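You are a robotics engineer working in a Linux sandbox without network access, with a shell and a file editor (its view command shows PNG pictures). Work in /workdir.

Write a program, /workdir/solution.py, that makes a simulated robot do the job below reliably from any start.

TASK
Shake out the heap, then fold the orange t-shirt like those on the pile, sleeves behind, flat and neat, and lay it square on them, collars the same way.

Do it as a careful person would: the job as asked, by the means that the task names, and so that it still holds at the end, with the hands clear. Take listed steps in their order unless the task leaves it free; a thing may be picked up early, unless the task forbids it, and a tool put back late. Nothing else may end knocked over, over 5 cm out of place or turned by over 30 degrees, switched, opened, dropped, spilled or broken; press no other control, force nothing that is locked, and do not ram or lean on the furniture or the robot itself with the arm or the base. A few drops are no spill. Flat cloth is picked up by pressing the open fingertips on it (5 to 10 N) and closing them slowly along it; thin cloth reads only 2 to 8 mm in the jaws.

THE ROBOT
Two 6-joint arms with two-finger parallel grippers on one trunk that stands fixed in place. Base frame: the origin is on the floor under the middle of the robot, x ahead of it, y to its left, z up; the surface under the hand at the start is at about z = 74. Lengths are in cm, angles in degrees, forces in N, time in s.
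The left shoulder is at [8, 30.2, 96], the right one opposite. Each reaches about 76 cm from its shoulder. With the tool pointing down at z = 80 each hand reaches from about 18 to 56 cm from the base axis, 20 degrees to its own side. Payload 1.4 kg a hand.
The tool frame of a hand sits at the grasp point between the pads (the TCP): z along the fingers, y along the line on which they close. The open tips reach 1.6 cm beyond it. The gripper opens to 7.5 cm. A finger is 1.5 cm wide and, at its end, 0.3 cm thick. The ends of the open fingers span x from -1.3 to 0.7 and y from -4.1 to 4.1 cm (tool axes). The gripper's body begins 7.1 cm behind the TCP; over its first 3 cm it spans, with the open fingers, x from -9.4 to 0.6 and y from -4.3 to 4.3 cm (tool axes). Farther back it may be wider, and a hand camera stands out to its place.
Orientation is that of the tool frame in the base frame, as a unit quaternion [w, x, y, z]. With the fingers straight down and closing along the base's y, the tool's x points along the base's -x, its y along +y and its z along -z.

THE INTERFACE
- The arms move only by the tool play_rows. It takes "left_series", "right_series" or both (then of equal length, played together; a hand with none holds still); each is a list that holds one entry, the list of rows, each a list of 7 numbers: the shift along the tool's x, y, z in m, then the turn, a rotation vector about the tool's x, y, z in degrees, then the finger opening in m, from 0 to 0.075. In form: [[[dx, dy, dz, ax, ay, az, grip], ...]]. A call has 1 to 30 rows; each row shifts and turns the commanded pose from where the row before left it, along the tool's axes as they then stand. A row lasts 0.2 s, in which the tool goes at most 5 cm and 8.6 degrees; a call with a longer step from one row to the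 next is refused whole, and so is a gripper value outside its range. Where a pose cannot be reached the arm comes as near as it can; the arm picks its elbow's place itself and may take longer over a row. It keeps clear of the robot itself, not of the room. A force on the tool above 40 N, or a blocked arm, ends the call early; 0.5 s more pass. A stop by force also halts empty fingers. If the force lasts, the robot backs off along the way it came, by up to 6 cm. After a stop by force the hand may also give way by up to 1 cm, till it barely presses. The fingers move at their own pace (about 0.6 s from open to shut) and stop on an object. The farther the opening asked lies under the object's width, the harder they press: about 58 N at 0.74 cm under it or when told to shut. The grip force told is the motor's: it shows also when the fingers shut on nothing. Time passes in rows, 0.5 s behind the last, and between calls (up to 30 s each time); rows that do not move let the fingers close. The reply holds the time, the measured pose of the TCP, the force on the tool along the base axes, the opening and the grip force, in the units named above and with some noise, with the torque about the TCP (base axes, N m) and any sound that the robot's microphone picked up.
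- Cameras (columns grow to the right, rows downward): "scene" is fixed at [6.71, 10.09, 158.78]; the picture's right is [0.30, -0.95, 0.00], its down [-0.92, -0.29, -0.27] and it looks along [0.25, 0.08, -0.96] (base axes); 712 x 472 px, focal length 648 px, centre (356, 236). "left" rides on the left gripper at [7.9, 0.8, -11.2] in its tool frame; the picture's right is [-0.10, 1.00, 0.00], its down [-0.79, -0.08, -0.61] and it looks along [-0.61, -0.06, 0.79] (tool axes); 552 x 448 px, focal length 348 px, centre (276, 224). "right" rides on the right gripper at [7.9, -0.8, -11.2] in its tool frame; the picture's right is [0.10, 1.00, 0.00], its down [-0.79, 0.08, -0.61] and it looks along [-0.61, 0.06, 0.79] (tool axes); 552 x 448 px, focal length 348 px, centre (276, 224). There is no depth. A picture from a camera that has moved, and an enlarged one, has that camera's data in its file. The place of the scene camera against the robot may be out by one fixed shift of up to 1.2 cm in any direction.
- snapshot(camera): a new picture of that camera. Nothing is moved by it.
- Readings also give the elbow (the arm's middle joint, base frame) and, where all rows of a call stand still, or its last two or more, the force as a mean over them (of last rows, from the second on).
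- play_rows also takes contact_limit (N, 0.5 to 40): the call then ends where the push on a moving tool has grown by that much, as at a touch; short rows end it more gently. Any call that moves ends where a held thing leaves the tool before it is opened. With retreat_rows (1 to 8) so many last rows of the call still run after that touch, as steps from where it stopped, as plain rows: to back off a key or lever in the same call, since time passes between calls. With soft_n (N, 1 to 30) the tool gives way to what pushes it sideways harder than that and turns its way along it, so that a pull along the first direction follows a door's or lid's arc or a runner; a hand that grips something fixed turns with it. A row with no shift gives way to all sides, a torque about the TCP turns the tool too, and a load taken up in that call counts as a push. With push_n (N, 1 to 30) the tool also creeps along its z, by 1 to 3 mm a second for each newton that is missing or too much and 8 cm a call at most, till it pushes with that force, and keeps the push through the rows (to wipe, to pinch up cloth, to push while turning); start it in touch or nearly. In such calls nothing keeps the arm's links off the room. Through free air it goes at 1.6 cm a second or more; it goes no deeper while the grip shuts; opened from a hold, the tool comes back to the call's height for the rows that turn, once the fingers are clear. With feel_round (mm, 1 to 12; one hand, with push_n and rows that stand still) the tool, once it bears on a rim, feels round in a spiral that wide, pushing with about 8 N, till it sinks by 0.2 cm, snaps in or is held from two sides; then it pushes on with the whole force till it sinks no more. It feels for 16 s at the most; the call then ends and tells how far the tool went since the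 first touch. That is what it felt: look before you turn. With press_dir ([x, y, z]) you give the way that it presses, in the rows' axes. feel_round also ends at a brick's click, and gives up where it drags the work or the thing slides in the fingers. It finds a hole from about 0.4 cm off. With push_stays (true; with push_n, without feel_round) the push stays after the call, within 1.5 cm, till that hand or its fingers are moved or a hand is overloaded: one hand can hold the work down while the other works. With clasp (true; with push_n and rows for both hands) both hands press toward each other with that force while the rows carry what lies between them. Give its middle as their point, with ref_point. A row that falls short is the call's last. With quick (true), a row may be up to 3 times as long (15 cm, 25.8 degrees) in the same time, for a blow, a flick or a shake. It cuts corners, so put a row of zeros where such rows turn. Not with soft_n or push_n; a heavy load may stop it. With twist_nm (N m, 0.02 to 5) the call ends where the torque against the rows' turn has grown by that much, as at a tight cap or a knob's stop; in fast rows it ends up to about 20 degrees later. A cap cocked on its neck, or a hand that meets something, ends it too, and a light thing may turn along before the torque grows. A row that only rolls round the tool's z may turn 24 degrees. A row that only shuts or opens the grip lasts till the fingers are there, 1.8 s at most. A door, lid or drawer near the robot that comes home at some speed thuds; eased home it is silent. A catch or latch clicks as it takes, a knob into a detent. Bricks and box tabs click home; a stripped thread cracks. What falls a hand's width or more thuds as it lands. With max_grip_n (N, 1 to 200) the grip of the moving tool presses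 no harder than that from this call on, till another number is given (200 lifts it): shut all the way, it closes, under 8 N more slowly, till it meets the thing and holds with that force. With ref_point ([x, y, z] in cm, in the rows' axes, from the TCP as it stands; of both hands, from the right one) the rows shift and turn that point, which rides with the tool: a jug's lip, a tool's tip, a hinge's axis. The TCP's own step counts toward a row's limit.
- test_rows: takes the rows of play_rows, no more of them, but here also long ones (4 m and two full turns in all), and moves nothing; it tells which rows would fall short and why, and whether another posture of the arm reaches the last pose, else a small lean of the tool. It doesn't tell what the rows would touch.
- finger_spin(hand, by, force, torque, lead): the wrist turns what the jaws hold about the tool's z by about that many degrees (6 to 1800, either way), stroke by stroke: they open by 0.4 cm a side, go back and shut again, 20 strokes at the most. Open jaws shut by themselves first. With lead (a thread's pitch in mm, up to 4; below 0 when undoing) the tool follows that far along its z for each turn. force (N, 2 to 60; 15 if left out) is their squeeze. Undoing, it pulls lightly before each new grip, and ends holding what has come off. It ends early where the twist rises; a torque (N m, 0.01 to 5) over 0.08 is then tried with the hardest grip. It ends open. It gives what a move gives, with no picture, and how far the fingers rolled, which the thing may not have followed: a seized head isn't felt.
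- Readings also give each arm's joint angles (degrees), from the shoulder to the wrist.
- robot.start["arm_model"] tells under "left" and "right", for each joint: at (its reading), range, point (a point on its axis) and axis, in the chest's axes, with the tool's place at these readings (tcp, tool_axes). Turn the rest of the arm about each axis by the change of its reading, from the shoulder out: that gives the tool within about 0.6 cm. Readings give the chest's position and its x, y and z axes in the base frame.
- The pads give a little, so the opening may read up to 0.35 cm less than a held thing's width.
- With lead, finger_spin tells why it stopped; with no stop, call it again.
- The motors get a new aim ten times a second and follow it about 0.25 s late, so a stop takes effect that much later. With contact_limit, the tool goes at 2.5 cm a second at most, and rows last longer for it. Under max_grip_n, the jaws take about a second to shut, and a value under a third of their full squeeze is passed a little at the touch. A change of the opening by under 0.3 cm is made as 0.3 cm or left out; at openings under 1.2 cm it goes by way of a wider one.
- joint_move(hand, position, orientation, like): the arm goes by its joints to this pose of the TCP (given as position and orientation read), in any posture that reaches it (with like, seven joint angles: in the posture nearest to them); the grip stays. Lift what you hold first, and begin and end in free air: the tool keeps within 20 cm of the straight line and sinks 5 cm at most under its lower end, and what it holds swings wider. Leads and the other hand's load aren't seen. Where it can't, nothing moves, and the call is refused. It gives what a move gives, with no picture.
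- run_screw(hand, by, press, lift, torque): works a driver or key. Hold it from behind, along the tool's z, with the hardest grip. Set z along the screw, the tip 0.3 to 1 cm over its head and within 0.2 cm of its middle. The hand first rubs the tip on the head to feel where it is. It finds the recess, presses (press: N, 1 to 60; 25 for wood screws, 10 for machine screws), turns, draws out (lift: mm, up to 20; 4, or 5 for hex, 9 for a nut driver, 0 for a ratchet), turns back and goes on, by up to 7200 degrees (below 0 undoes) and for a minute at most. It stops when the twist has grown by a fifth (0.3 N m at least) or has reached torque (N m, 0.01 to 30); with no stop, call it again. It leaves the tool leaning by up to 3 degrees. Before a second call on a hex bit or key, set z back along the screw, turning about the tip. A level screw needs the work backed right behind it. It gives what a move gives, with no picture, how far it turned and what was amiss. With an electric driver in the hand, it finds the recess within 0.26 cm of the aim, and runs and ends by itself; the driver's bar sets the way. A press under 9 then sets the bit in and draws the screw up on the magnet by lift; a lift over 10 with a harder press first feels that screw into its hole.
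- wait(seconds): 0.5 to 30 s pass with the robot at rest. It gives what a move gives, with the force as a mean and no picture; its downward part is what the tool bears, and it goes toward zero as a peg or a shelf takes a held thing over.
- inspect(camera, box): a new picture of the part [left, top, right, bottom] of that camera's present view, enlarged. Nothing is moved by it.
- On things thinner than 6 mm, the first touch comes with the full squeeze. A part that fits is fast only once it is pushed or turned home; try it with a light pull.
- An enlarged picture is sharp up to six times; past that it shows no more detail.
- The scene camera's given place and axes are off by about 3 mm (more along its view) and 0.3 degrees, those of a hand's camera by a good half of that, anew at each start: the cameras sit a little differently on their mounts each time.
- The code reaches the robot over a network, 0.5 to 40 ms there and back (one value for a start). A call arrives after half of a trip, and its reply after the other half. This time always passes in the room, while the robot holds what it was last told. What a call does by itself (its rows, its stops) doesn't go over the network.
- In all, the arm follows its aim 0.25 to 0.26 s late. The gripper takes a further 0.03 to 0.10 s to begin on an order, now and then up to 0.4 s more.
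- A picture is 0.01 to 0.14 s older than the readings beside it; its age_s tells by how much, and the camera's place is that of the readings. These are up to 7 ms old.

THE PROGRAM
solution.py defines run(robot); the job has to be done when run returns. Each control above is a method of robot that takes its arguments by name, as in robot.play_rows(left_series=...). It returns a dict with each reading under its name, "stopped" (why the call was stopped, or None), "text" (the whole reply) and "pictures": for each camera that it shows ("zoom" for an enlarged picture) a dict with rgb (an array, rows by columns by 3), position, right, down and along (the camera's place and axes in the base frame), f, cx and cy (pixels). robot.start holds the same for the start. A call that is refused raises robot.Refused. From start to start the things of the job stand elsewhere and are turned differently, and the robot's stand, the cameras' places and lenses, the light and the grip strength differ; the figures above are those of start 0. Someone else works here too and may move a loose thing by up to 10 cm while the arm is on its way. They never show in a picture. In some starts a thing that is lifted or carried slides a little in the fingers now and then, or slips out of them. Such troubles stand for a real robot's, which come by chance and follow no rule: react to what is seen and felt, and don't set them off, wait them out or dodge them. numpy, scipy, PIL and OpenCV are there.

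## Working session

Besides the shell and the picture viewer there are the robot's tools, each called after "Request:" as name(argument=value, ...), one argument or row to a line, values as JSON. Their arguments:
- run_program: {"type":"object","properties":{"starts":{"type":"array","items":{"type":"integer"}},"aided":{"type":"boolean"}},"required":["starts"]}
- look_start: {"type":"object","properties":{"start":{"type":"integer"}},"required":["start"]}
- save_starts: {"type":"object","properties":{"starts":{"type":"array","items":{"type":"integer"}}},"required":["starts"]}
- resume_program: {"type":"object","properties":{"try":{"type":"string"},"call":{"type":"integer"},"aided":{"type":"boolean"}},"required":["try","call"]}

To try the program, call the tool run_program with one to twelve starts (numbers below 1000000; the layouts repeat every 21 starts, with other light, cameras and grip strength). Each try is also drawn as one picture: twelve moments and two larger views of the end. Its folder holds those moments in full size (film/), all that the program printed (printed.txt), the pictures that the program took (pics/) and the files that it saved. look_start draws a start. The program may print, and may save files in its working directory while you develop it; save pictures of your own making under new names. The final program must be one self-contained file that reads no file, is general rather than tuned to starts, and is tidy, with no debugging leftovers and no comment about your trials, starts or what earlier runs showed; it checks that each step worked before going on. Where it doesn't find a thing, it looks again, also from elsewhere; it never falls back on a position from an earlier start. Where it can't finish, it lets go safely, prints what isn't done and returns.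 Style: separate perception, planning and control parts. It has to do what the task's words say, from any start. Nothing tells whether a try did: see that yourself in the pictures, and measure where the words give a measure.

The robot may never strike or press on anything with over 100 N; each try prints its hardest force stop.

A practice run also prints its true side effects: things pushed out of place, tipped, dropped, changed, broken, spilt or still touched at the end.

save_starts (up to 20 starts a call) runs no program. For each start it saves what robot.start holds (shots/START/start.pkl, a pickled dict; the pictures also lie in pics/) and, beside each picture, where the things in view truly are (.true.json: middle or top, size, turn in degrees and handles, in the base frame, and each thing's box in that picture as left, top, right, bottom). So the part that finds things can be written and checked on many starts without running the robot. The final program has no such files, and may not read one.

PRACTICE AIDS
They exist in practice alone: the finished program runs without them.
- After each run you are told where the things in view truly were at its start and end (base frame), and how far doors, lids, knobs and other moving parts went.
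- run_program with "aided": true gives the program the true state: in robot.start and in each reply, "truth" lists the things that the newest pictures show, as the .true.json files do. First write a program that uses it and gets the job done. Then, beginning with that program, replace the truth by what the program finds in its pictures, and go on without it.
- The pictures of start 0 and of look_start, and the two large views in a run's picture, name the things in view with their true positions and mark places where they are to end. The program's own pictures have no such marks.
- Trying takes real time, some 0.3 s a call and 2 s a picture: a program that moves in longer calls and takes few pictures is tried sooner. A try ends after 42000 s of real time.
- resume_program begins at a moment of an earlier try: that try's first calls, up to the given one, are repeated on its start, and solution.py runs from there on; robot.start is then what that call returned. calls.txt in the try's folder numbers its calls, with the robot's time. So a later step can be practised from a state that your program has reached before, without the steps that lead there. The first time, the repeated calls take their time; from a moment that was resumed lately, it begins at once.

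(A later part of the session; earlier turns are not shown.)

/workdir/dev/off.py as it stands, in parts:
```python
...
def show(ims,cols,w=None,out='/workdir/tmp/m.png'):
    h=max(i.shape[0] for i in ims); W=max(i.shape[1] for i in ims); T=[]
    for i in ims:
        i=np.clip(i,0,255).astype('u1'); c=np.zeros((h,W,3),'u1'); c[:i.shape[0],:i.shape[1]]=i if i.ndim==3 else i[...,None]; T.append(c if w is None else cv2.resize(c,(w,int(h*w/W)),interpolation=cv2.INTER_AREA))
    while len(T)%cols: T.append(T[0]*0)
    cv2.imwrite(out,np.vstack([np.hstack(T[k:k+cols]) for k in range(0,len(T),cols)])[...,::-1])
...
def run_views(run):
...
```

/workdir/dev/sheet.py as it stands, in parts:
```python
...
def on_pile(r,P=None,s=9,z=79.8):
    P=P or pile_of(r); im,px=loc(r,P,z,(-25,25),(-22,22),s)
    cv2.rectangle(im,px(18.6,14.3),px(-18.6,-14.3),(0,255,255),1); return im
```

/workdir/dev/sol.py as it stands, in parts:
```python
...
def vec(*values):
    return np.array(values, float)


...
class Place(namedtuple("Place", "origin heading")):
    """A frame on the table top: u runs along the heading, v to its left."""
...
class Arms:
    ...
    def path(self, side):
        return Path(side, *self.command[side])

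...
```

```bash
cd /workdir && cat dev/hooks.py dev/t_all.py build.py; cat tmp/reg.py; cat dev/sheet.py; cat dev/brief.py
```

```text
# ---- development only
import time as _time, pickle as _pickle, sys as _sys, os as _os, glob as _glob, traceback as _tb
np.set_printoptions(suppress=True, precision=1, linewidth=250)
_D = {'t': _time.time(), 'calls': 0, 'job': None, 'ck': [], 'views': [], 'truth': None}
def log(*a):
    with open('log.txt', 'a') as f: print(*a, file=f)
def _who():
    f = _sys._getframe(2); names = []
    while f and f.f_code.co_name not in ('run', 'go'):
        if f.f_code.co_name not in ('play', 'follow', '<listcomp>', '<genexpr>', '_view'): names.append(f.f_code.co_name)
        f = f.f_back
    return '<'.join(names[:3])
def _truth(r):
    out = ''
    for t in r.get('truth') or []:
        if t['name'] == 'orange t-shirt' and _os.environ.get('NOT'): pass
        elif t['name'] == 'orange t-shirt': out += f" T {t['own_corners']} neck {t['neck']} open {t['lies_open']} top {t['top_z']}"
        elif t['name'].startswith(('folded', 'shirt board')): out += f" P{t['centre'][2]:.0f} {t['centre'][:2]} {t['yaw'] + 90}"
    return out
class TimeUp(BaseException): pass
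class Spy:
    def __init__(s, robot): s.r = robot; s.start = robot.start; s.Refused = robot.Refused
    def __getattr__(s, name):
        def call(**kw):
            if _D.get('last', {}).get('clock', 0) > _D.get('limit', 1e9): raise TimeUp()
            _D['calls'] += 1; r = getattr(s.r, name)(**kw); _D['last'] = r
            return r
        return call
def _state(job):
    return {'command': dict(job.arms.command), 'woods': dict(job.eyes.wood_colours),
            'job': {k: (('Place', v.origin, v.heading) if isinstance(v, Place) else v) for k, v in job.__dict__.items() if k not in ('arms', 'eyes')}}
def note(kind, *a):
    if kind == 'check':
        b, poses, first = a; n = len(next(iter(poses.values()))[first:first + 30])
        for side, steps in poses.items():
            P = np.array([s[0] for s in steps[first:first + n]]); m = margins(side, P, np.array([s[1] for s in steps[first:first + n]])); m[P[:, 2] < 77.5, -1] = 0
            if m.min() < -3.5: k = m.min(1).argmin(); log('WARN reach', _who(), side, P[k], m[k].argmin(), round(m.min(), 1))
        cl = min(clearance(*[(poses[s][k] if s in poses else b.command[s])[:2] for s in SIDES]) for k in range(first, first + n))
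        if cl < 2: log('WARN clearance', _who(), round(cl, 1))
    elif kind == 'moved':
        b, poses = a; r = b.state; out = f"#{_D['calls']} [{_who()}] {_time.time() - _D['t']:.0f}s t={r['clock']}"; _D['t'] = _time.time()
        for s in poses:
            p, R = b.pose(s); out += f" | {s[0]} {p} e{p - b.command[s][0]} {angle_between(R, b.command[s][1]):.0f}d F{np.round(r[s + '_wrist_force']).astype(int)} g{b.gap(s)}"
        for l in r['text'].split('\n'):
            if l and not (l.startswith(('left_', 'right_', 'chest', 'clock')) or 'joints allow' in l): out += '\n    ! ' + l
        log(out)
        if _D['job']:
            _D['ck'].append((r['clock'], list(r['left_position']) + list(r['right_position']), _state(_D['job']))); _pickle.dump(_D['ck'], open('ck.pkl', 'wb'))
    elif kind == 'outline': pass
    elif kind == 'hover':
        log('   hover', *[f"{s[0]} {p.spot} c{p.closing:.0f}" for s, p in a[1].items()])
        if _D.get('hover'):
            _D['job'].eyes.look(*a[1]); _D['views'][-1]['pinches'] = {s: tuple(p) for s, p in a[1].items()}; _pickle.dump(_D['views'], open('views.pkl', 'wb'))
    elif kind == 'step':
        log('   step', round(a[0], 1), *[f"{s[0]} {e}" for s, e in a[1].items()], _truth(_D['job'].arms.robot.snapshot(camera='right')) if 0 else '')
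    elif kind == 'view':
        cam, pic, v = a; r = _D['last']
        _D['views'].append({'call': _D['calls'], 'camera': cam, 'zoom': 'zoom' in r['pictures'], 'who': _who(), 'hand': v.hand, 'wood': v.wood_colour, 'truth': r.get('truth'),
                            'poses': {s: _D['job'].arms.pose(s) for s in SIDES}, 'state': _state(_D['job'])})
        _pickle.dump(_D['views'], open('views.pkl', 'wb')); t = _truth(r)
        log(f"#{_D['calls']} see {cam}{'(zoom)' if 'zoom' in r['pictures'] else ''}{t if t != _D['truth'] else ''}"); _D['truth'] = t or _D['truth']
    else:
        log('  ', kind, *[(f'({x.origin[0]:.1f},{x.origin[1]:.1f},{x.heading:.1f})' if isinstance(x, Place) else round(float(x), 2) if isinstance(x, (float, np.floating)) else x) for x in a])
def make_job(robot, resume=None):
    job = _D['job'] = Job(Spy(robot))
    if resume:
        r = robot.start; key = np.array(list(r['left_position']) + list(r['right_position']))
        ck = [c for f in _glob.glob(f'/workdir/runs/{resume}/ck.pkl') for c in _pickle.load(open(f, 'rb'))]
        c = min(ck, key=lambda c: abs(c[0] - r['clock']) + norm(key - c[1])); log('restore', c[0], r['clock'], norm(key - c[1]))
        job.arms.command = c[2]['command']; job.eyes.wood_colours = c[2]['woods']
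        job.__dict__.update({k: (Place(*v[1:]) if isinstance(v, tuple) and v[:1] == ('Place',) else v) for k, v in c[2]['job'].items()})
    return job
_run = run
def run(robot):
    try: go(robot)
    except Trouble as e: log('TROUBLE', e)
    except TimeUp: log('TIME UP')
    except Exception: log('CRASH', _tb.format_exc())

def ticket(n):
    for k in range(n):
        try: _os.close(_os.open(f'/workdir/tmp/tk/{k}', _os.O_CREAT | _os.O_EXCL)); return k
        except FileExistsError: pass
    return 0

def tr(job, place, cams=('scene',), tag=''):
    job.eyes.look(*cams); T = _D['last'].get('truth') or []; t = [x for x in T if x['name'] == 'orange t-shirt']
    P = [x for x in T if x['name'].startswith('folded') and x['centre'][2] > 77]
    if place is None: place = Place(vec(*P[0]['centre'][:2]), P[0]['yaw'] + 90) if P else job.pile
    for t in t: log('   LOCAL', tag, 'own', [np.round(place.local(vec(*c)), 1).tolist() for c in t['own_corners'] + [t['neck']]], 'box', [np.round(place.local(vec(*c)), 1).tolist() for c in t['corners']], t['lies_open'], t['top_z'])
def _lay(self, ridge):
    A = self.arms; place = self.pile.moved(-3.1, 0, 90); self.on_pile = True; end = [(-11.3, 86, 20), (-14.3, 82.2, 30)]
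    A.carry(ridge.way(place, [(6, 124)]), speed=3.5); r = ridge.wider(3.5)
    V = [([(-8, 124)], SIDE_LAY),
         ([(-3, 128)], [(-2.5, 126.5), (18, 107.5), (14, 104)] + end),
         ([(0, 128)], [(1, 126), (19, 109), (15, 104.5)] + end)]
    for k, (hang, lay) in enumerate(V):
        if k: A.carry(ridge.wider(2).way(place, [(-11.3, 86, 20), (3, 104), (2, 122)]), speed=4)
        A.carry(r.way(place, hang), speed=2.5, rest=3); tr(self, self.pile, tag=f'hang{k}')
        A.carry(r.way(place, lay), speed=2.5); tr(self, self.pile, tag=f'laid{k}')
    A.let_go(); self.park(); tr(self, None, tag='free')
Job.lay_on_pile = _lay
_fa = Job.fold_across
def _fold_across(self, *a):
    _D['hover'] = True; _D['limit'] += 170; _fa(self, *a)
Job.fold_across = _fold_across
def go(robot):
    job = make_job(robot); _D['limit'] = 270
    job.fold(); tr(job, None, tag='end')
"""python3 build.py [dev TAIL | final] -> solution.py ; always writes dev/sol.py (with dev notes) for offline use"""
import glob,sys,re
src='\n\n'.join(open(f).read() for f in sorted(glob.glob('/workdir/src/*.py')))
open('/workdir/dev/sol.py','w').write(src+'\n\ndef note(*a): pass\n')
if sys.argv[1:2]==['final']:
    out='\n'.join(l for l in src.split('\n') if not l.strip().startswith('note('))
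    assert 'note(' not in out; compile(out,'s','exec'); open('/workdir/solution.py','w').write(out)
elif sys.argv[1:2]==['dev']:
    open('/workdir/solution.py','w').write(src+'\n\n'+open('/workdir/dev/hooks.py').read()+''.join('\n\n'+open(f).read() for f in sys.argv[2:]))
import sys; sys.path.insert(0,'/workdir/dev')
from off import *
import copy
def moved(v,w,t,about):
    R=Rotation.from_rotvec(w,degrees=True).as_matrix(); u=copy.copy(v); u.axes=v.axes@R.T; u.origin=about+R@(v.origin-about)+t; return u
def reg(v,ref,centre,rad,mode,z=74.4):
    off=np.stack(np.mgrid[-rad:rad+.1:.4,-rad:rad+.1:.4],-1); P=at_height(centre+off,z); about=v.hand[0]
    fr=ref.sample(ref.cloth-ref.wood,P); wr=ref.sample(ref.cloth+ref.wood,P); f=v.cloth-v.wood; g=v.cloth+v.wood
    mk=(lambda p: moved(v,vec(0,0,p[2]),vec(p[0],p[1],0),about)) if mode=='t' else (lambda p: moved(v,p,vec(0,0,0),about))
    p=np.zeros(3)
    for sg in (1.6,.6):
        def res(p):
            u=mk(p); w=u.sample(g,P)*wr*ramp(u.steepness(P),.35,.5)
            return np.append(blur(u.sample(f,P)*wr*ramp(u.steepness(P),.35,.5)-fr*u.sample(g,P)*ramp(u.steepness(P),.35,.5),sg/.4)[::2,::2].ravel(),.05*p*(1,1,.5))
        s=least_squares(res,p,diff_step=None,jac=lambda p:np.stack([(res(p+e)-res(p-e))/.2 for e in .1*np.eye(3)],1),loss='soft_l1',f_scale=.3,max_nfev=12); p=s.x
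    return p,np.sqrt(np.diag(np.linalg.inv(s.jac.T@s.jac))),s.cost
if __name__=='__main__':
  for run in sorted(glob.glob('/workdir/runs/038_*')):
    run=run.split('/')[-1]; R=run_views(run); out={LEFT:[],RIGHT:[]}; ref=None
    for k,r in enumerate(R):
        if r['camera']=='scene' and not r['zoom']: ref=r
        elif r['camera'] in SIDES and not r['zoom'] and 'note' in r['who'] and 'pick_up' not in ref['who'] and k>5:
            v=r['load'](); p,sd,c=reg(v,ref['load'](),v.hand[0][:2],9,'t')
            if sd[:2].max()<.35: out[r['camera']].append(f"({p[0]:.1f},{p[1]:.1f},{p[2]:.0f}|y{yaw_of(v.hand[1]):.0f})")
    print(run[-2:],'L',*out[LEFT][:6],'\n   R',*out[RIGHT][:6])
"python3 dev/sheet.py WHO RUN... : top views of the scene pictures taken in WHO"
from off import *
def ortho(v,z=74.6,x=(12,95),y=(-30,62),s=3.3):
    P=at_height(np.stack(np.meshgrid(np.arange(x[1],x[0],-1/s),np.arange(y[1],y[0],-1/s),indexing='ij'),-1),z)
    im=np.ascontiguousarray(v.sample(v.rgb,P).clip(0,255).astype('u1'))
    return im,(lambda p:(int(round((y[1]-p[1])*s)),int(round((x[1]-p[0])*s))))
def shirt_truth(r): return next((t for t in r['truth'] or [] if t['name']=='orange t-shirt'),None)
def groups(run,who):
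    R=run_views(run); out=[]
    for k,r in enumerate(R):
        if r['camera']=='scene' and not r['zoom'] and any(w in r['who'] for w in who.split(',')):
            out.append([r]+([R[k+1]] if k+1<len(R) and R[k+1]['zoom'] else []))
    return out
def pile_of(r): return Place(*r['state']['job']['pile'][1:])
if __name__=='__main__':
    ims=[]
    for run in sys.argv[2:]:
        for g in groups(run,sys.argv[1]):
            V=[r['load']() for r in g]; im,px=ortho(V[0]); t=shirt_truth(g[0])
            try:
                o=Outline(V,pile_of(g[0]))
                for p in o.rim[::3]: cv2.circle(im,px(p),0,(0,255,255),-1)
            except Trouble: pass
            if t:
                for k,c in enumerate(t['own_corners']+[t['neck']]):
                    q=V[0].through(vec(*c)[None],74.6)[0]; cv2.circle(im,px(q),3,[(0,0,255),(0,160,255),(0,160,0),(0,255,0),(255,255,255)][k],-1)
            cv2.putText(im,run.split('start')[1]+' #%d'%g[0]['call'],(4,14),0,.5,(255,255,255),1); ims.append(im)
    show(ims,min(6,len(ims)))
def loc(r,P,z,u=(-8,42),w=(-32,32),s=9):
    v=r['load'](); raw=load(r['file'])['rgb']
    G=np.stack(np.meshgrid(np.arange(u[1],u[0],-1/s),np.arange(w[1],w[0],-1/s),indexing='ij'),-1)
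    im=np.ascontiguousarray(v.sample(np.float32(raw),at_height(P.origin+G@P.axes,z)).clip(0,255).astype('u1'))
    return im,(lambda a,b:(int(round((w[1]-b)*s)),int(round((u[1]-a)*s))))
def on_pile(r,P=None,s=9,z=79.8):
    P=P or pile_of(r); im,px=loc(r,P,z,(-25,25),(-22,22),s)
    cv2.rectangle(im,px(18.6,14.3),px(-18.6,-14.3),(0,255,255),1); return im
"python3 dev/brief.py RUNPREFIX [starts] : the gist of logs"
import sys,glob,re
for d in sorted(glob.glob(f'/workdir/runs/{sys.argv[1]}_start*'),key=lambda d:int(d.split('start')[1])):
    if sys.argv[2:] and d.split('start')[1] not in sys.argv[2:]: continue
    out=[]; t=''; seen=set()
    for l in open(d+'/log.txt'):
        m=re.search(r' t=([\d.]+)',l)
        if l.startswith('#'):
            if m: t=m.group(1).split('.')[0]
            if 'whip<fling' in l: out.append(f'FLING@{t}')
            if 'carry<turn_round' in l and not out[-1].startswith('TURN'): out.append(f'TURN@{t}')
            if 'whip<shake' in l: out.append('shake')
            continue
        w=l.split()
        if not w: continue
        l=' '.join(w).replace('array','').replace('np.float64','')
        if w[0]=='taut': out.append(f'S{float(w[2]):.0f}')
        elif w[0]=='landed': out.append(f'l{float(w[1]):.0f}')
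        elif w[0]=='hem': out.append('hem-' if w[1]=='None' else f'HEM{w[-1]}')
        elif w[0]=='hover': out.append(''.join(x.upper() for x in w if x in 'lr'))
        elif w[0] in('spread','half','TROUBLE','TIME','CRASH','push','LOCAL','packet') and w[1]!='cost': out.append(f'\n    @{t} '+l[:230].replace('a move ended early: ','')+';')
        elif w[0]=='WARN' and l[:30] not in seen: seen.add(l[:30]); out.append('['+l[5:70]+']')
        elif 'Error' in l: out.append(l)
    print('==',d.split('start')[1],' '.join(out))
```

```bash
cd /workdir && ls; ls runs 2>/dev/null | tail -20; cat dev/dry.sh; cat tmp/fake4.py
```

```text
build.py
dev
pics
runs
shots
solution.py
src
start0
tmp
038_start51
038_start53
038_start55
038_start58
038_start60
038_start61
039_start48
040_start48
041_start63
041_start64
041_start65
041_start66
041_start67
041_start68
041_start69
041_start70
041_start71
041_start72
041_start73
041_start74
#!/bin/bash
mkdir -p /workdir/tmp/dry; cd /workdir/tmp/dry; rm -f log.txt; python3 /workdir/dev/mock.py "$@" 2>&1 | tail -8; grep -A12 CRASH log.txt; grep -E "WARN|TROUBLE" log.txt | head -12; grep ' t=' log.txt | tail -1 | cut -c1-60
_S={'pile':Place(*true_pile(START)),'spans':[76,58,72,66,44,44,44],'dots':[None,1],'hem':[None,1]}
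find_pile=lambda views,guess=None:(guess or _S['pile'],1.0)
def _taut(self,ridge,place,h):
    r=Ridge(_S['spans'].pop(0)/2); self.carry(r.way(place,[(0,h)])); return r
Arms.tauten=_taut
class Outline:
    def __init__(s,views,pile,height=0):
        a=np.radians(np.arange(0,360,10)); s.rim=vec(42,12)+12*np.stack([np.cos(a),np.sin(a)],1)
    def tip(s,d,near=None): return near if near is not None else vec(33,22 if len(_S['spans'])%2 else 8) if d[0]<-.9 else vec(34,0)+10*d*vec(0,1)*(d[1]>0)
    def inward(s,spot): return unit(vec(50,16)-spot) if abs(spot[1]-1)>.1 else vec(0,1)
    def front_width(s): return 40
    def hem(s): return (vec(31,39),vec(32,-6)) if _S['hem'].pop(0) else None
    def body(s,place): return place,46.4
    def top_half(s,place): return place.moved(-2.5),36.5,47
def find_dot(views,near,h):
    if _S['dots'] and _S['dots'].pop(0) is None: return None
    return near
knit_heading=lambda v,near,h: near.heading
```

```bash
cd /workdir && cat dev/off.py; tail -60 runs/041_start74/log.txt | cut -c1-260; ls runs/041_start74 runs/041_start74/pics | tail -50
```

```text
import sys,json,glob,pickle,os,time; sys.path.insert(0,'/workdir/dev')
from sol import *
np.set_printoptions(suppress=True,precision=1,linewidth=200)
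CAM={LEFT:(vec(7.9,.8,-11.2),np.array([[-.1,.995,0],[-.79,-.08,-.61],[-.61,-.06,.79]])),RIGHT:(vec(7.9,-.8,-11.2),np.array([[.1,.995,0],[-.79,.08,-.61],[-.61,.06,.79]]))}
def load(f):
    j=json.load(open(f[:-4]+'.json')); j['rgb']=cv2.imread(f)[...,::-1].copy(); return j
def view(f,gap=0.0,side=None,wood=None):
    p=load(f); side=side or next((a for a in SIDES if f.endswith(a+'.png')),None)
    if side is None: return View(p,None,wood)
    A=np.array([p['right'],p['down'],p['along']]); U,_,V=np.linalg.svd(A.T@CAM[side][1]); F=U@V
    return View(p,(vec(*p['position'])-F@CAM[side][0],F,gap),wood)
def paint(v):
    c=v.cloth[...,None]*vec(255,80,0)+v.wood[...,None]*vec(60,160,60)+v.grey[...,None]*vec(110,110,130)+v.ink[...,None]*vec(-100,140,120)
    return np.clip(c,0,255).astype('u1')
def show(ims,cols,w=None,out='/workdir/tmp/m.png'):
    h=max(i.shape[0] for i in ims); W=max(i.shape[1] for i in ims); T=[]
    for i in ims:
        i=np.clip(i,0,255).astype('u1'); c=np.zeros((h,W,3),'u1'); c[:i.shape[0],:i.shape[1]]=i if i.ndim==3 else i[...,None]; T.append(c if w is None else cv2.resize(c,(w,int(h*w/W)),interpolation=cv2.INTER_AREA))
    while len(T)%cols: T.append(T[0]*0)
    cv2.imwrite(out,np.vstack([np.hstack(T[k:k+cols]) for k in range(0,len(T),cols)])[...,::-1])
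def truth(s):
    "things by name for a layout"
    out={}
    for k in (s,s%21,s%21+21):
        for f in sorted(glob.glob(f'/workdir/shots/{k}/pics/*.true.json')):
            for t in json.load(open(f))['things']:
                n=t['name']+(' low' if t['name'].startswith('folded') and t['centre'][2]<77 else ''); out.setdefault(n,t)
    return out
def true_pile(s):
    T=truth(s); t=T.get('folded orange t-shirt') or T.get('shirt board')
    return None if t is None else Place(vec(*t['centre'][:2]),t['yaw']+90)
def true_pile(s):
    T=truth(s); t=T.get('folded orange t-shirt') or T.get('shirt board')
    for f in [] if t else glob.glob('/workdir/runs/030_start*/data.pkl'):
        if int(f.split('start')[1].split('/')[0])%21==s%21:
            for e in pickle.load(open(f,'rb')):
                if e[0]=='truth':
                    for x in e[2] or []:
                        if x['name'].startswith('folded') and x['centre'][2]>77: t=t or x
    return None if t is None else Place(vec(*t['centre'][:2]),t['yaw']+90)
def run_views(run):
    "the Views of a dev run, with their records"
    out=[]
    R=pickle.load(open(f'/workdir/runs/{run}/views.pkl','rb')); F=sorted(glob.glob(f'/workdir/runs/{run}/pics/*.png'))
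    for r,f in zip(R,F[len(F)-len(R):]):
        assert f.endswith(('zoom' if r['zoom'] else r['camera'])+'.png'),f
        r['load']=(lambda f=f,r=r,wood='run': View(load(f),r['hand'],r['wood'] if isinstance(wood,str) else wood)); r['file']=f; out.append(r)
    return out
   LOCAL hang0 own [[14.4, -5.9], [7.2, -6.5], [1.7, -10.2], [2.5, 4.1], [16.9, -5.2]] box [[18.8, -5.1], [18.3, -2.5], [-14.5, -0.6], [-18.0, -9.0]] 0.11 123.9
#143 [carry<_lay<fold] 129s t=255.7 | l [ 24.4 -21.   83.1] e[ 1.  -0.3  0.9] 2d F[-2  9  0] g0.26 | r [ 45.9 -38.7  82.7] e[-1.4  0.9  0.7] 5d F[0 2 2] g0.67
#144 see scene T [[60.9, -25.0, 79.1], [43.4, -36.3, 79.9], [47.9, -22.8, 79.6], [51.9, -18.4, 79.0]] neck [59.9, -30.2, 79.2] open 0.3 top 83.8 P78 [47.3, -21.0] -36.0 P76 [47.1, -20.2] -38.0 P74 [47.3, -20.7] -37.0
   LOCAL laid0 own [[14.1, 4.7], [6.8, -14.8], [2.4, -1.2], [3.0, 4.7], [16.4, -0.0]] box [[13.6, -15.2], [15.0, 13.6], [-17.7, 11.3], [-18.5, -14.6]] 0.3 83.8
#145 [carry<_lay<fold] 50s t=258.7 | l [ 34.8  -7.2 119.4] e[ 1.4  0.1 -1.8] 4d F[ 5 -4  2] g0.26 | r [ 54.8 -24.7 119. ] e[-0.7  1.1 -2.2] 6d F[0 1 0] g0.67
#146 [carry<_lay<fold] 27s t=260.7 | l [ 32.3 -10.7 125.2] e[ 2.3 -0.  -1.8] 4d F[ 4 -2 -1] g0.26 | r [ 52.7 -28.7 125.9] e[-0.4  1.7 -1.1] 5d F[-3  3 -3] g0.67
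#147 see scene T [[59.2, -30.4, 87.7], [52.5, -25.8, 122.0], [46.7, -24.2, 107.1], [53.1, -19.5, 79.1]] neck [60.9, -31.1, 111.9] open 0.09 top 126.8
   LOCAL hang1 own [[16.0, -0.6], [7.9, -0.9], [2.2, -3.1], [4.6, 4.5], [17.8, -0.2]] box [[18.8, -0.2], [19.3, 1.5], [-14.6, 2.7], [-17.3, -3.7]] 0.09 126.8
#148 [carry<_lay<fold] 109s t=267.2 | l [ 24.4 -21.2  83. ] e[ 1.  -0.4  0.9] 3d F[-2  8  0] g0.26 | r [ 45.9 -38.8  82.7] e[-1.4  0.8  0.7] 5d F[-2  1  2] g0.64
#149 see scene T [[61.1, -26.2, 79.1], [43.8, -36.0, 79.4], [48.4, -23.0, 79.6], [51.9, -19.2, 79.0]] neck [60.1, -30.5, 79.1] open 0.3 top 83.4 P78 [47.3, -21.0] -36.0 P76 [47.1, -20.2] -38.0 P74 [47.3, -20.7] -37.0
   LOCAL laid1 own [[15.0, 3.9], [6.9, -14.3], [2.9, -1.1], [3.5, 4.1], [16.8, -0.2]] box [[14.0, -14.7], [15.8, 13.3], [-16.7, 11.6], [-18.3, -14.8]] 0.3 83.4
#150 [carry<_lay<fold] 60s t=270.5 | l [ 34.4  -7.3 119.3] e[ 1.  -0.1 -2. ] 3d F[ 1 -1 -3] g0.26 | r [ 54.7 -24.8 119.2] e[-0.8  1.  -2. ] 6d F[0 1 2] g0.64
#151 [carry<_lay<fold] 25s t=272.4 | l [ 33.7  -8.7 124.8] e[ 2.  -0.5 -2.2] 4d F[ 6 -4  2] g0.26 | r [ 54.1 -26.4 125.6] e[-0.7  1.6 -1.2] 5d F[4 1 6] g0.61
#152 see scene T [[61.4, -28.4, 87.5], [54.2, -23.3, 121.8], [48.9, -21.5, 106.7], [54.0, -18.6, 79.1]] neck [62.9, -28.4, 111.7] open 0.07 top 126.4
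   LOCAL hang2 own [[16.6, 2.3], [7.7, 2.1], [2.4, 0.4], [4.8, 5.8], [17.8, 3.2]] box [[19.6, 3.4], [19.4, 5.2], [-16.8, 0.7], [-17.4, -1.3]] 0.07 126.4
#153 [carry<_lay<fold] 135s t=278.9 | l [ 24.4 -21.2  83.2] e[ 1.  -0.5  1. ] 3d F[-1  8  0] g0.23 | r [ 46.1 -38.7  82.9] e[-1.2  0.9  0.9] 5d F[-2  2  2] g0.52
#154 see scene T [[63.1, -21.9, 79.1], [43.5, -36.1, 79.5], [49.3, -23.7, 79.3], [53.9, -18.7, 79.1]] neck [59.9, -30.3, 79.1] open 0.31 top 83.3 P78 [47.3, -21.0] -36.0 P76 [47.1, -20.2] -38.0 P74 [47.3, -20.7] -37.0
   LOCAL laid2 own [[14.1, 8.5], [6.8, -14.5], [4.0, -1.1], [4.8, 5.6], [16.5, -0.1]] box [[15.3, -12.8], [14.0, 16.1], [-17.8, 11.7], [-18.2, -14.7]] 0.31 83.3
#155 [let_go<_lay<fold] 30s t=280.3 | l [ 23.8 -20.7  87.8] e[ 0.4  0.1 -1.7] 1d F[ 0  0 -2] g3.04 | r [ 48.1 -39.5  88.3] e[ 0.8  0.1 -1. ] 0d F[1 1 0] g3.02
#156 [travel<park<_lay] 19s t=283.4 | l [18.5 53.8 99.7] e[ 0.3  0.8 -0.3] 2d F[1 4 2] g4.55 | r [ 19.1 -53.8 100.1] e[ 0.9 -0.8  0.1] 1d F[ 2 -4  2] g4.52
#157 see scene T [[63.1, -21.9, 79.1], [43.4, -35.9, 79.3], [49.3, -23.7, 79.2], [53.9, -18.7, 79.1]] neck [60.1, -30.2, 79.1] open 0.33 top 83.2
   LOCAL free own [[14.1, 8.5], [6.6, -14.4], [4.0, -1.1], [4.8, 5.6], [16.6, 0.1]] box [[14.6, -15.6], [14.0, 16.1], [-17.9, 11.9], [-17.9, -15.7]] 0.33 83.2
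#158 [travel<locate_pile<restore_pile] 2s t=284.6 | l [18.6 53.6 99.6] e[ 0.4  0.6 -0.4] 1d F[1 3 1] g0.0 | r [ 18.8 -53.7 100.1] e[ 0.6 -0.7  0.1] 1d F[ 3 -4  2] g0.0
#159 see scene
#160 [travel<look_at<locate_pile] 3s t=287.3 | r [ 42.  -37.7 108. ] e[-0.1  0.1 -1. ] 3d F[ 0  0 -2] g0.0
#161 see right T [[63.1, -21.9, 79.1], [43.4, -35.9, 79.3], [49.3, -23.7, 79.2], [53.9, -18.7, 79.1]] neck [60.1, -30.2, 79.1] open 0.33 top 83.2 P78 [47.3, -21.0] -36.0 P76 [47.1, -20.2] -38.0 P74 [47.3, -20.7] -37.0
   pile (46.1,-21.2,-36.0) 0.89
   push [-16.   15.5   0.   -1.   19. ] (42.0,-31.4,-7.7) 1.63
   push cost 10.08
#162 [travel<_feel_table<push_pile] 3s t=290.3 | r [44.1  4.2 79.9] e[-0.5 -0.3  0.2] 2d F[0 1 0] g0.0
#163 [_feel_table<push_pile<move_pile] 1s t=292.3 | r [44.   4.2 75.5] e[0.2 0.3 1.6] 1d F[-3 -2  4] g0.0
   sag -0.13
#164 [push_pile<move_pile<restore_pile] 1s t=293.2 | r [44.   4.  75.7] e[ 0.2  0.7 -0.1] 2d F[6 8 2] g0.0
   step 0.0 r [ 0.2  0.7 -0.1] 
#165 [push_pile<move_pile<restore_pile] 3s t=294.1 | r [42.8  2.8 75.7] e[ 0.5  1.5 -0.1] 3d F[5 8 0] g0.0
   step 0.0 r [ 0.5  1.5 -0. ] 
#166 [push_pile<move_pile<restore_pile] 9s t=295.3 | r [40.3  0.2 75.7] e[ 1.8  1.9 -0.2] 6d F[ 5  7 -2] g0.0
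   step 0.1 r [ 1.8  1.9 -0.1] 
#167 [push_pile<move_pile<restore_pile] 15s t=296.4 | r [37.2 -2.3 75.6] e[ 1.7  2.  -0.4] 5d F[ 7  7 -2] g0.0
   step 0.1 r [ 1.7  2.  -0.3] 
#168 [push_pile<move_pile<restore_pile] 18s t=297.6 | r [33.2 -6.4 75.6] e[ 0.5  0.8 -0.6] 2d F[ 4  5 -2] g0.0
   step 0.3 r [ 0.5  0.8 -0.3] 
#169 [push_pile<move_pile<restore_pile] 7s t=298.7 | r [30.5 -9.7 75.6] e[ 0.2  0.8 -0.8] 1d F[ 3  5 -2] g0.0
   step 0.5 r [ 0.2  0.8 -0.3] 
#170 [push_pile<move_pile<restore_pile] 11s t=299.8 | r [ 27.9 -13.6  76.1] e[-0.2  0.3 -0.5] 1d F[ 2  3 -3] g0.0
   step 0.7 r [-0.2  0.3  0.2] 
#171 [push_pile<move_pile<restore_pile] 8s t=301.4 | r [29.2 -9.2 88.4] e[ 0.5  0.2 -1. ] 1d F[ 0  0 -1] g0.0
#172 [travel<locate_pile<move_pile] 2s t=303.7 | l [18.6 53.5 99.6] e[ 0.4  0.5 -0.4] 1d F[1 2 0] g0.0 | r [ 17.9 -53.4  99. ] e[-0.3 -0.5 -0.9] 2d F[ 0  0 -1] g0.0
#173 see scene T [[56.0, -25.6, 79.1], [45.5, -47.4, 79.3], [44.8, -33.9, 79.2], [46.4, -27.2, 79.1]] neck [57.4, -34.4, 79.1] open 0.32 top 83.2 P78 [41.7, -32.5] -7.0 P76 [41.2, -31.8] -9.0 P74 [41.6, -32.2] -8.0
#174 [travel<look_at<locate_pile] 3s t=306.2 | r [ 34.6 -43.7 107.8] e[-0.2  0.2 -1.2] 4d F[ 0 -1 -2] g0.0
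#175 see right
   pile (40.9,-32.6,-8.5) 0.7
#176 [travel<locate_pile<check_packet] 3s t=308.9 | l [18.6 53.5 99.6] e[ 0.4  0.5 -0.4] 1d F[0 2 1] g0.0 | r [ 18.4 -53.5 100.4] e[ 0.1 -0.6  0.4] 3d F[0 1 2] g0.0
#177 see scene
#178 [travel<look_at<locate_pile] 3s t=311.4 | r [ 33.9 -44.9 107.9] e[-0.3  0.3 -1.1] 4d F[ 0  0 -3] g0.0
#179 see right
   pile (40.9,-32.7,-8.5) 0.71
#180 [travel<park<fold] 3s t=314.0 | l [18.6 53.5 99.6] e[ 0.4  0.5 -0.4] 1d F[1 3 2] g4.55 | r [ 18.4 -53.6 100.5] e[ 0.2 -0.7  0.5] 3d F[ 0 -1  1] g4.52
#181 see scene
   LOCAL end own [[13.4, 8.6], [5.6, -14.3], [3.2, -1.0], [4.0, 5.8], [15.8, 0.0]] box [[13.6, -15.6], [13.3, 16.0], [-18.5, 12.2], [-18.9, -15.3]] 0.32 83.2
126_left.json
126_left.png
127_right.json
127_right.png
137_scene.json
137_scene.png
139_scene.json
139_scene.png
141_right.json
141_right.png
142_zoom.json
142_zoom.png
156_scene.json
156_scene.png
158_right.json
158_right.png
160_scene.json
160_scene.png
162_left.json
162_left.png
163_right.json
163_right.png
169_scene.json
169_scene.png
171_scene.json
171_scene.png
174_scene.json
174_scene.png
176_scene.json
176_scene.png
179_scene.json
179_scene.png
181_scene.json
181_scene.png
184_scene.json
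184_scene.png
186_scene.json
186_scene.png
188_right.json
188_right.png
201_scene.json
201_scene.png
203_right.json
203_right.png
205_scene.json
205_scene.png
207_right.json
207_right.png
209_scene.json
209_scene.png
```

```bash
cd /workdir && rm -f tmp/m.png; cat > tmp/v1.py <<'E'
import sys; sys.path.insert(0,'/workdir/dev')
from sheet import *
R=run_views('041_start74'); ims=[]
for r in R:
    if r['call'] in (144,149,154,157,161,179):
        P=Place(vec(47.3,-21),-36) if r['call']<170 else Place(vec(41.7,-32.5),-7)
        ims.append(on_pile(r,P))
show(ims,3)
E
python3 tmp/v1.py; ls runs/041_start74 runs/041_start74/film
```

```text
runs/041_start74:
calls.txt
ck.pkl
film
film.png
log.txt
pics
printed.txt
solution.py
views.pkl

runs/041_start74/film:
00_0s.png
01_21s.png
02_50s.png
03_78s.png
04_106s.png
05_143s.png
06_174s.png
07_220s.png
08_261s.png
09_283s.png
10_304s.png
11_314s.png
```

View /workdir/tmp/m.png

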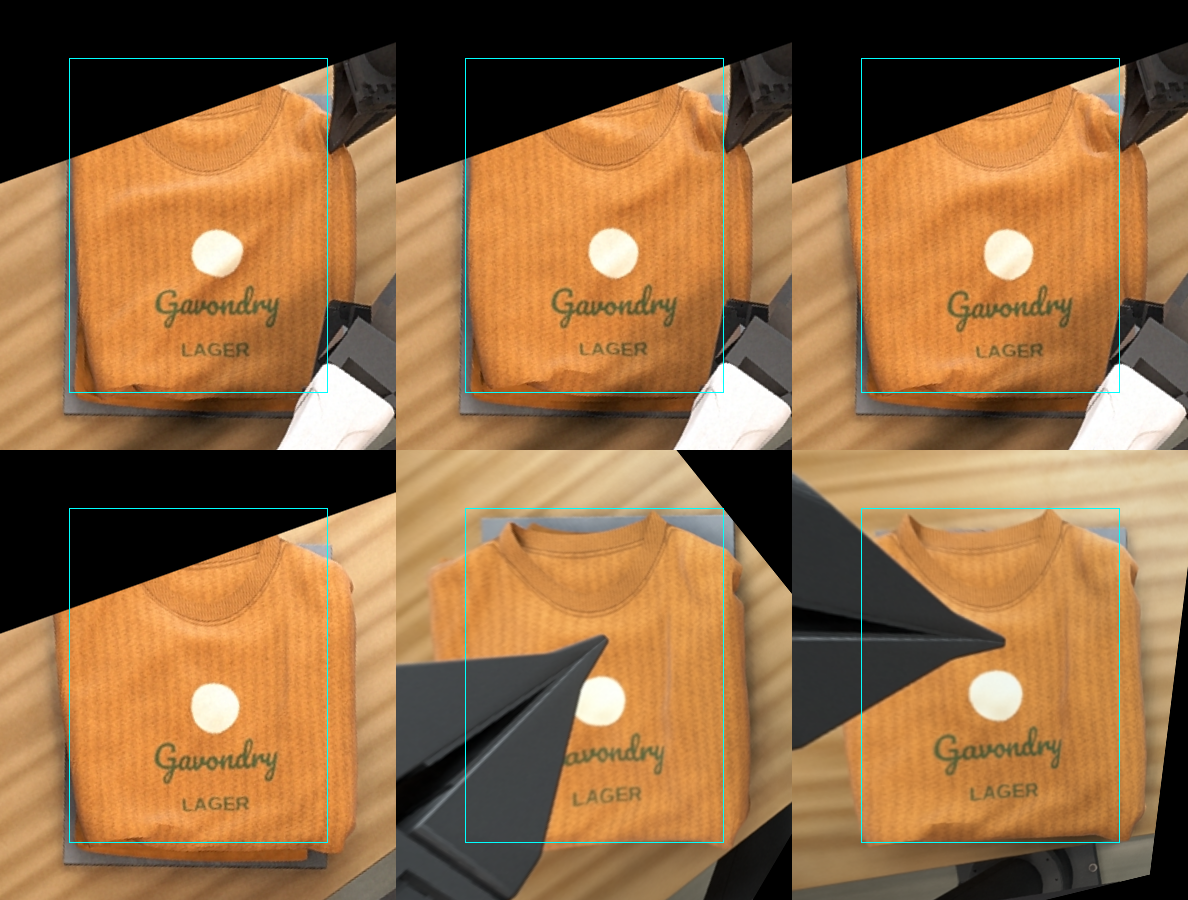

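```bash
cd /workdir && python3 dev/brief.py 041 | cut -c1-420; python3 dev/brief.py 038 | cut -c1-300 | head -60
```

```text
== 63 R shake L shake R S66 l10 R S70 l0 hem- L S69 l1 hem- L shake R S66 l4 L S58 l4 hem- L S68 l10 L S56 l6 L S60 l20 l6 R S54 l-6 l-5 R 
    @270 TIME UP;
== 64 R shake L shake R S80 l-4 R S68 l0 HEM0.74 LR S37 
    @96 TROUBLE hem out of reach; shake R S73 l5 
    @127 TROUBLE hem out of reach; shake L S70 l9 L S56 
    @171 TROUBLE hem out of reach; shake R S67 l7 R S61 l7 hem- L S47 FLING@248 
    @258 spread (21.0,12.0,-10.6) None None; LR TURN@267 
    @270 TIME UP;
== 65 R shake L shake R S69 l0 hem- L S56 l3 hem- L S70 l4 hem- L S54 l4 L S68 l10 hem- L S49 FLING@175 
    @182 spread (26.3,21.1,16.5) None None; LR 
    @187 TROUBLE out of reach;
== 66 R shake L shake R S70 l4 hem- L S55 l-1 hem- L S66 l8 hem- L S53 l11 hem- L S61 l24 l8 hem- L L S59 l33 l20 hem- L S64 l23 l13 hem- L S50 l35 l12 L 
    @270 TIME UP;
== 67 R shake L shake R S80 l-2 L S70 l-1 HEM0.34 LR S44 FLING@109 
    @120 spread (23.3,16.0,5.0) 46.8 None; LR TURN@129 LR [reach press_and_close<pinch<turn_round left [25.7 1.3 73.3] 7 -3.] 
    @145 TROUBLE out of reach;
== 68 R shake L shake R S67 l13 L S48 FLING@83 
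    @95 spread (21.9,10.0,-1.8) None None; LR TURN@103 LR S49 FLING@135 
    @147 spread (20.6,16.1,4.0) None None; LR shake R S69 l9 hem- L S56 l2 L S59 l16 l0 hem- L S51 l12 L 
    @270 TIME UP;
== 69 R shake L 
    @25 TROUBLE hem out of reach; R shake L shake R S61 l12 hem- L S57 l11 L S58 l28 l4 hem- L S55 l28 l4 L S49 FLING@173 
    @183 spread (28.0,22.2,20.1) None None; LR 
    @188 TROUBLE out of reach;
== 70 R shake L shake R S66 l28 l17 hem- L S65 l21 l6 hem- L shake R S70 l7 hem- L S46 FLING@155 
    @161 spread (21.8,16.7,-4.9) 44.54 None; LR 
    @166 TROUBLE out of reach;
== 71 R shake L shake R S67 l3 hem- L S66 l0 hem- L shake R S72 l2 hem- L S67 l2 HEM0.68 LR S37 l-1 hem- L S67 l15 l6 hem- L shake R S66 l1 hem- L S57 l5 hem- L 
    @271 TIME UP;
== 72 R shake L shake R S69 l19 l8 L S56 l5 R S64 l4 R S61 l6 R S62 l9 R S57 l8 R S61 l32 l12 L S49 FLING@214 
    @224 spread (31.9,23.6,-26.1) None None; LR 
    @229 TROUBLE out of reach;
== 73 R shake L shake R S70 l11 hem- L S54 l5 HEM0.42 LR S44 FLING@103 
    @115 spread (24.8,15.3,-0.3) 45.81 [47.4 0.1]; LR 
    @138 half (33.2,32.3,-40.0) 35.81 40.79 -40.49 [15.7 2.8]; 
    @138 TROUBLE the fold across is not neat;
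== 74 R shake L shake R S72 l-3 hem- L S69 l-0 HEM0.4 LR S42 FLING@100 
    @108 spread (22.3,15.5,2.0) 46.11 None; LR TURN@117 LR S39 FLING@150 
    @159 spread (21.1,13.0,11.6) None [35.6 3.3]; LR S45 FLING@177 
    @185 spread (21.2,14.7,1.3) 46.33 [41.9 -0.4]; LR 
    @206 half (33.8,34.3,-37.2) 36.01 47.91 -36.75 [16.3 -0.1]; 
    @209 push [-16. -15.5 0. 1. 21. ] (48.1,-21.9,-40.2) 0.0; 
    @234 half (33.8,34.3,-37.2) 36.03 47.95 -36.7 [16.3 -0.1]; LR 
    @249 LOCAL hang0 own [[14.4, -5.9], [7.2, -6.5], [1.7, -10.2], [2.5, 4.1], [16.9, -5.2]] box [[18.8, -5.1], [18.3, -2.5], [-14.5, -0.6], [-18.0, -9.0]] 0.11 123.9; 
    @255 LOCAL laid0 own [[14.1, 4.7], [6.8, -14.8], [2.4, -1.2], [3.0, 4.7], [16.4, -0.0]] box [[13.6, -15.2], [15.0, 13.6], [-17.7, 11.3], [-18.5, -14.6]] 0.3 83.8; 
    @260 LOCAL hang1 own [[16.0, -0.6], [7.9, -0.9], [2.2, -3.1], [4.6, 4.5], [17.8, -0.2]] box [[18.8, -0.2], [19.3, 1.5], [-14.6, 2.7], [-17.3, -3.7]] 0.09 126.8; 
    @267 LOCAL laid1 own [[15.0, 3.9], [6.9, -14.3], [2.9, -1.1], [3.5, 4.1], [16.8, -0.2]] box [[14.0, -14.7], [15.8, 13.3], [-16.7, 11.6], [-18.3, -14.8]] 0.3 83.4; 
    @272 LOCAL hang2 own [[16.6, 2.3], [7.7, 2.1], [2.4, 0.4], [4.8, 5.8], [17.8, 3.2]] box [[19.6, 3.4], [19.4, 5.2], [-16.8, 0.7], [-17.4, -1.3]] 0.07 126.4; 
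    @278 LOCAL laid2 own [[14.1, 8.5], [6.8, -14.5], [4.0, -1.1], [4.8, 5.6], [16.5, -0.1]] box [[15.3, -12.8], [14.0, 16.1], [-17.8, 11.7], [-18.2, -14.7]] 0.31 83.3; 
    @283 LOCAL free own [[14.1, 8.5], [6.6, -14.4], [4.0, -1.1], [4.8, 5.6], [16.6, 0.1]] box [[14.6, -15.6], [14.0, 16.1], [-17.9, 11.9], [-17.9, -15.7]] 0.33 83.2; 
    @287 push [-16. 15.5 0. -1. 19. ] (42.0,-31.4,-7.7) 1.63; 
    @314 LOCAL end own [[13.4, 8.6], [5.6, -14.3], [3.2, -1.0], [4.0, 5.8], [15.8, 0.0]] box [[13.6, -15.6], [13.3, 16.0], [-18.5, 12.2], [-18.9, -15.3]] 0.32 83.2;
== 42 R shake L shake R S64 l10 hem- R S63 l4 HEM0.59 LR S43 FLING@93
== 43 R shake L shake R S63 l26 l14 [reach carry<lay_away<find_hem left [66. 46.8 62.5] 6 -6.2] 
    @71 TROUBLE out of reach;
== 45 R shake L shake R S74 l8 hem- R S61 l-1 hem- L S75 l2 hem- R S61 l1 HEM0.66 LR 
    @135 TROUBLE stopped in row 4 (right hand): the held thing left the tool; the commanded pose is now the measured one;
== 47 R shake L shake R S81 l1 hem- R S71 l-2 HEM0.26 LR S44 FLING@98
== 48 R shake L shake R S82 l0 hem- L S68 l0 HEM0.17 LR S47 FLING@100
== 49 R shake L shake R S68 l27 l17 [reach carry<lay_away<find_hem left [66. 49.2 55.4] 6 -17.1] 
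    @70 TROUBLE out of reach;
== 51 R shake L shake R S67 l14 l5 hem- L S71 l4 hem- L S72 l5 hem- L S68 l6 hem- L S72 l8 hem- L S65 
    @162 TROUBLE the hem was not found;
== 53 R shake L shake R S74 l2 hem- R S68 l-0 HEM0.36 LR S43 FLING@95
== 55 R shake L shake R S74 l16 l8 hem- L S57 l-4 hem- R S71 l4 hem- L S68 l-1 HEM0.36 LR S46 FLING@141
== 58 R shake L shake R S67 l17 l7 HEM0.93 LR S55 l1 HEM0.81 LR S56 l6 HEM0.91 LR S57 l6 HEM0.9 LR S57 l6 HEM0.92 LR S58 
    @153 TROUBLE the hem was not found;
== 60 R shake L shake R S71 l5 hem- L S61 l-4 hem- L S71 l-1 HEM0.61 LR S40 FLING@117
== 61 R shake L shake R S78 l2 hem- L S68 l2 HEM0.38 LR S44 FLING@98
```

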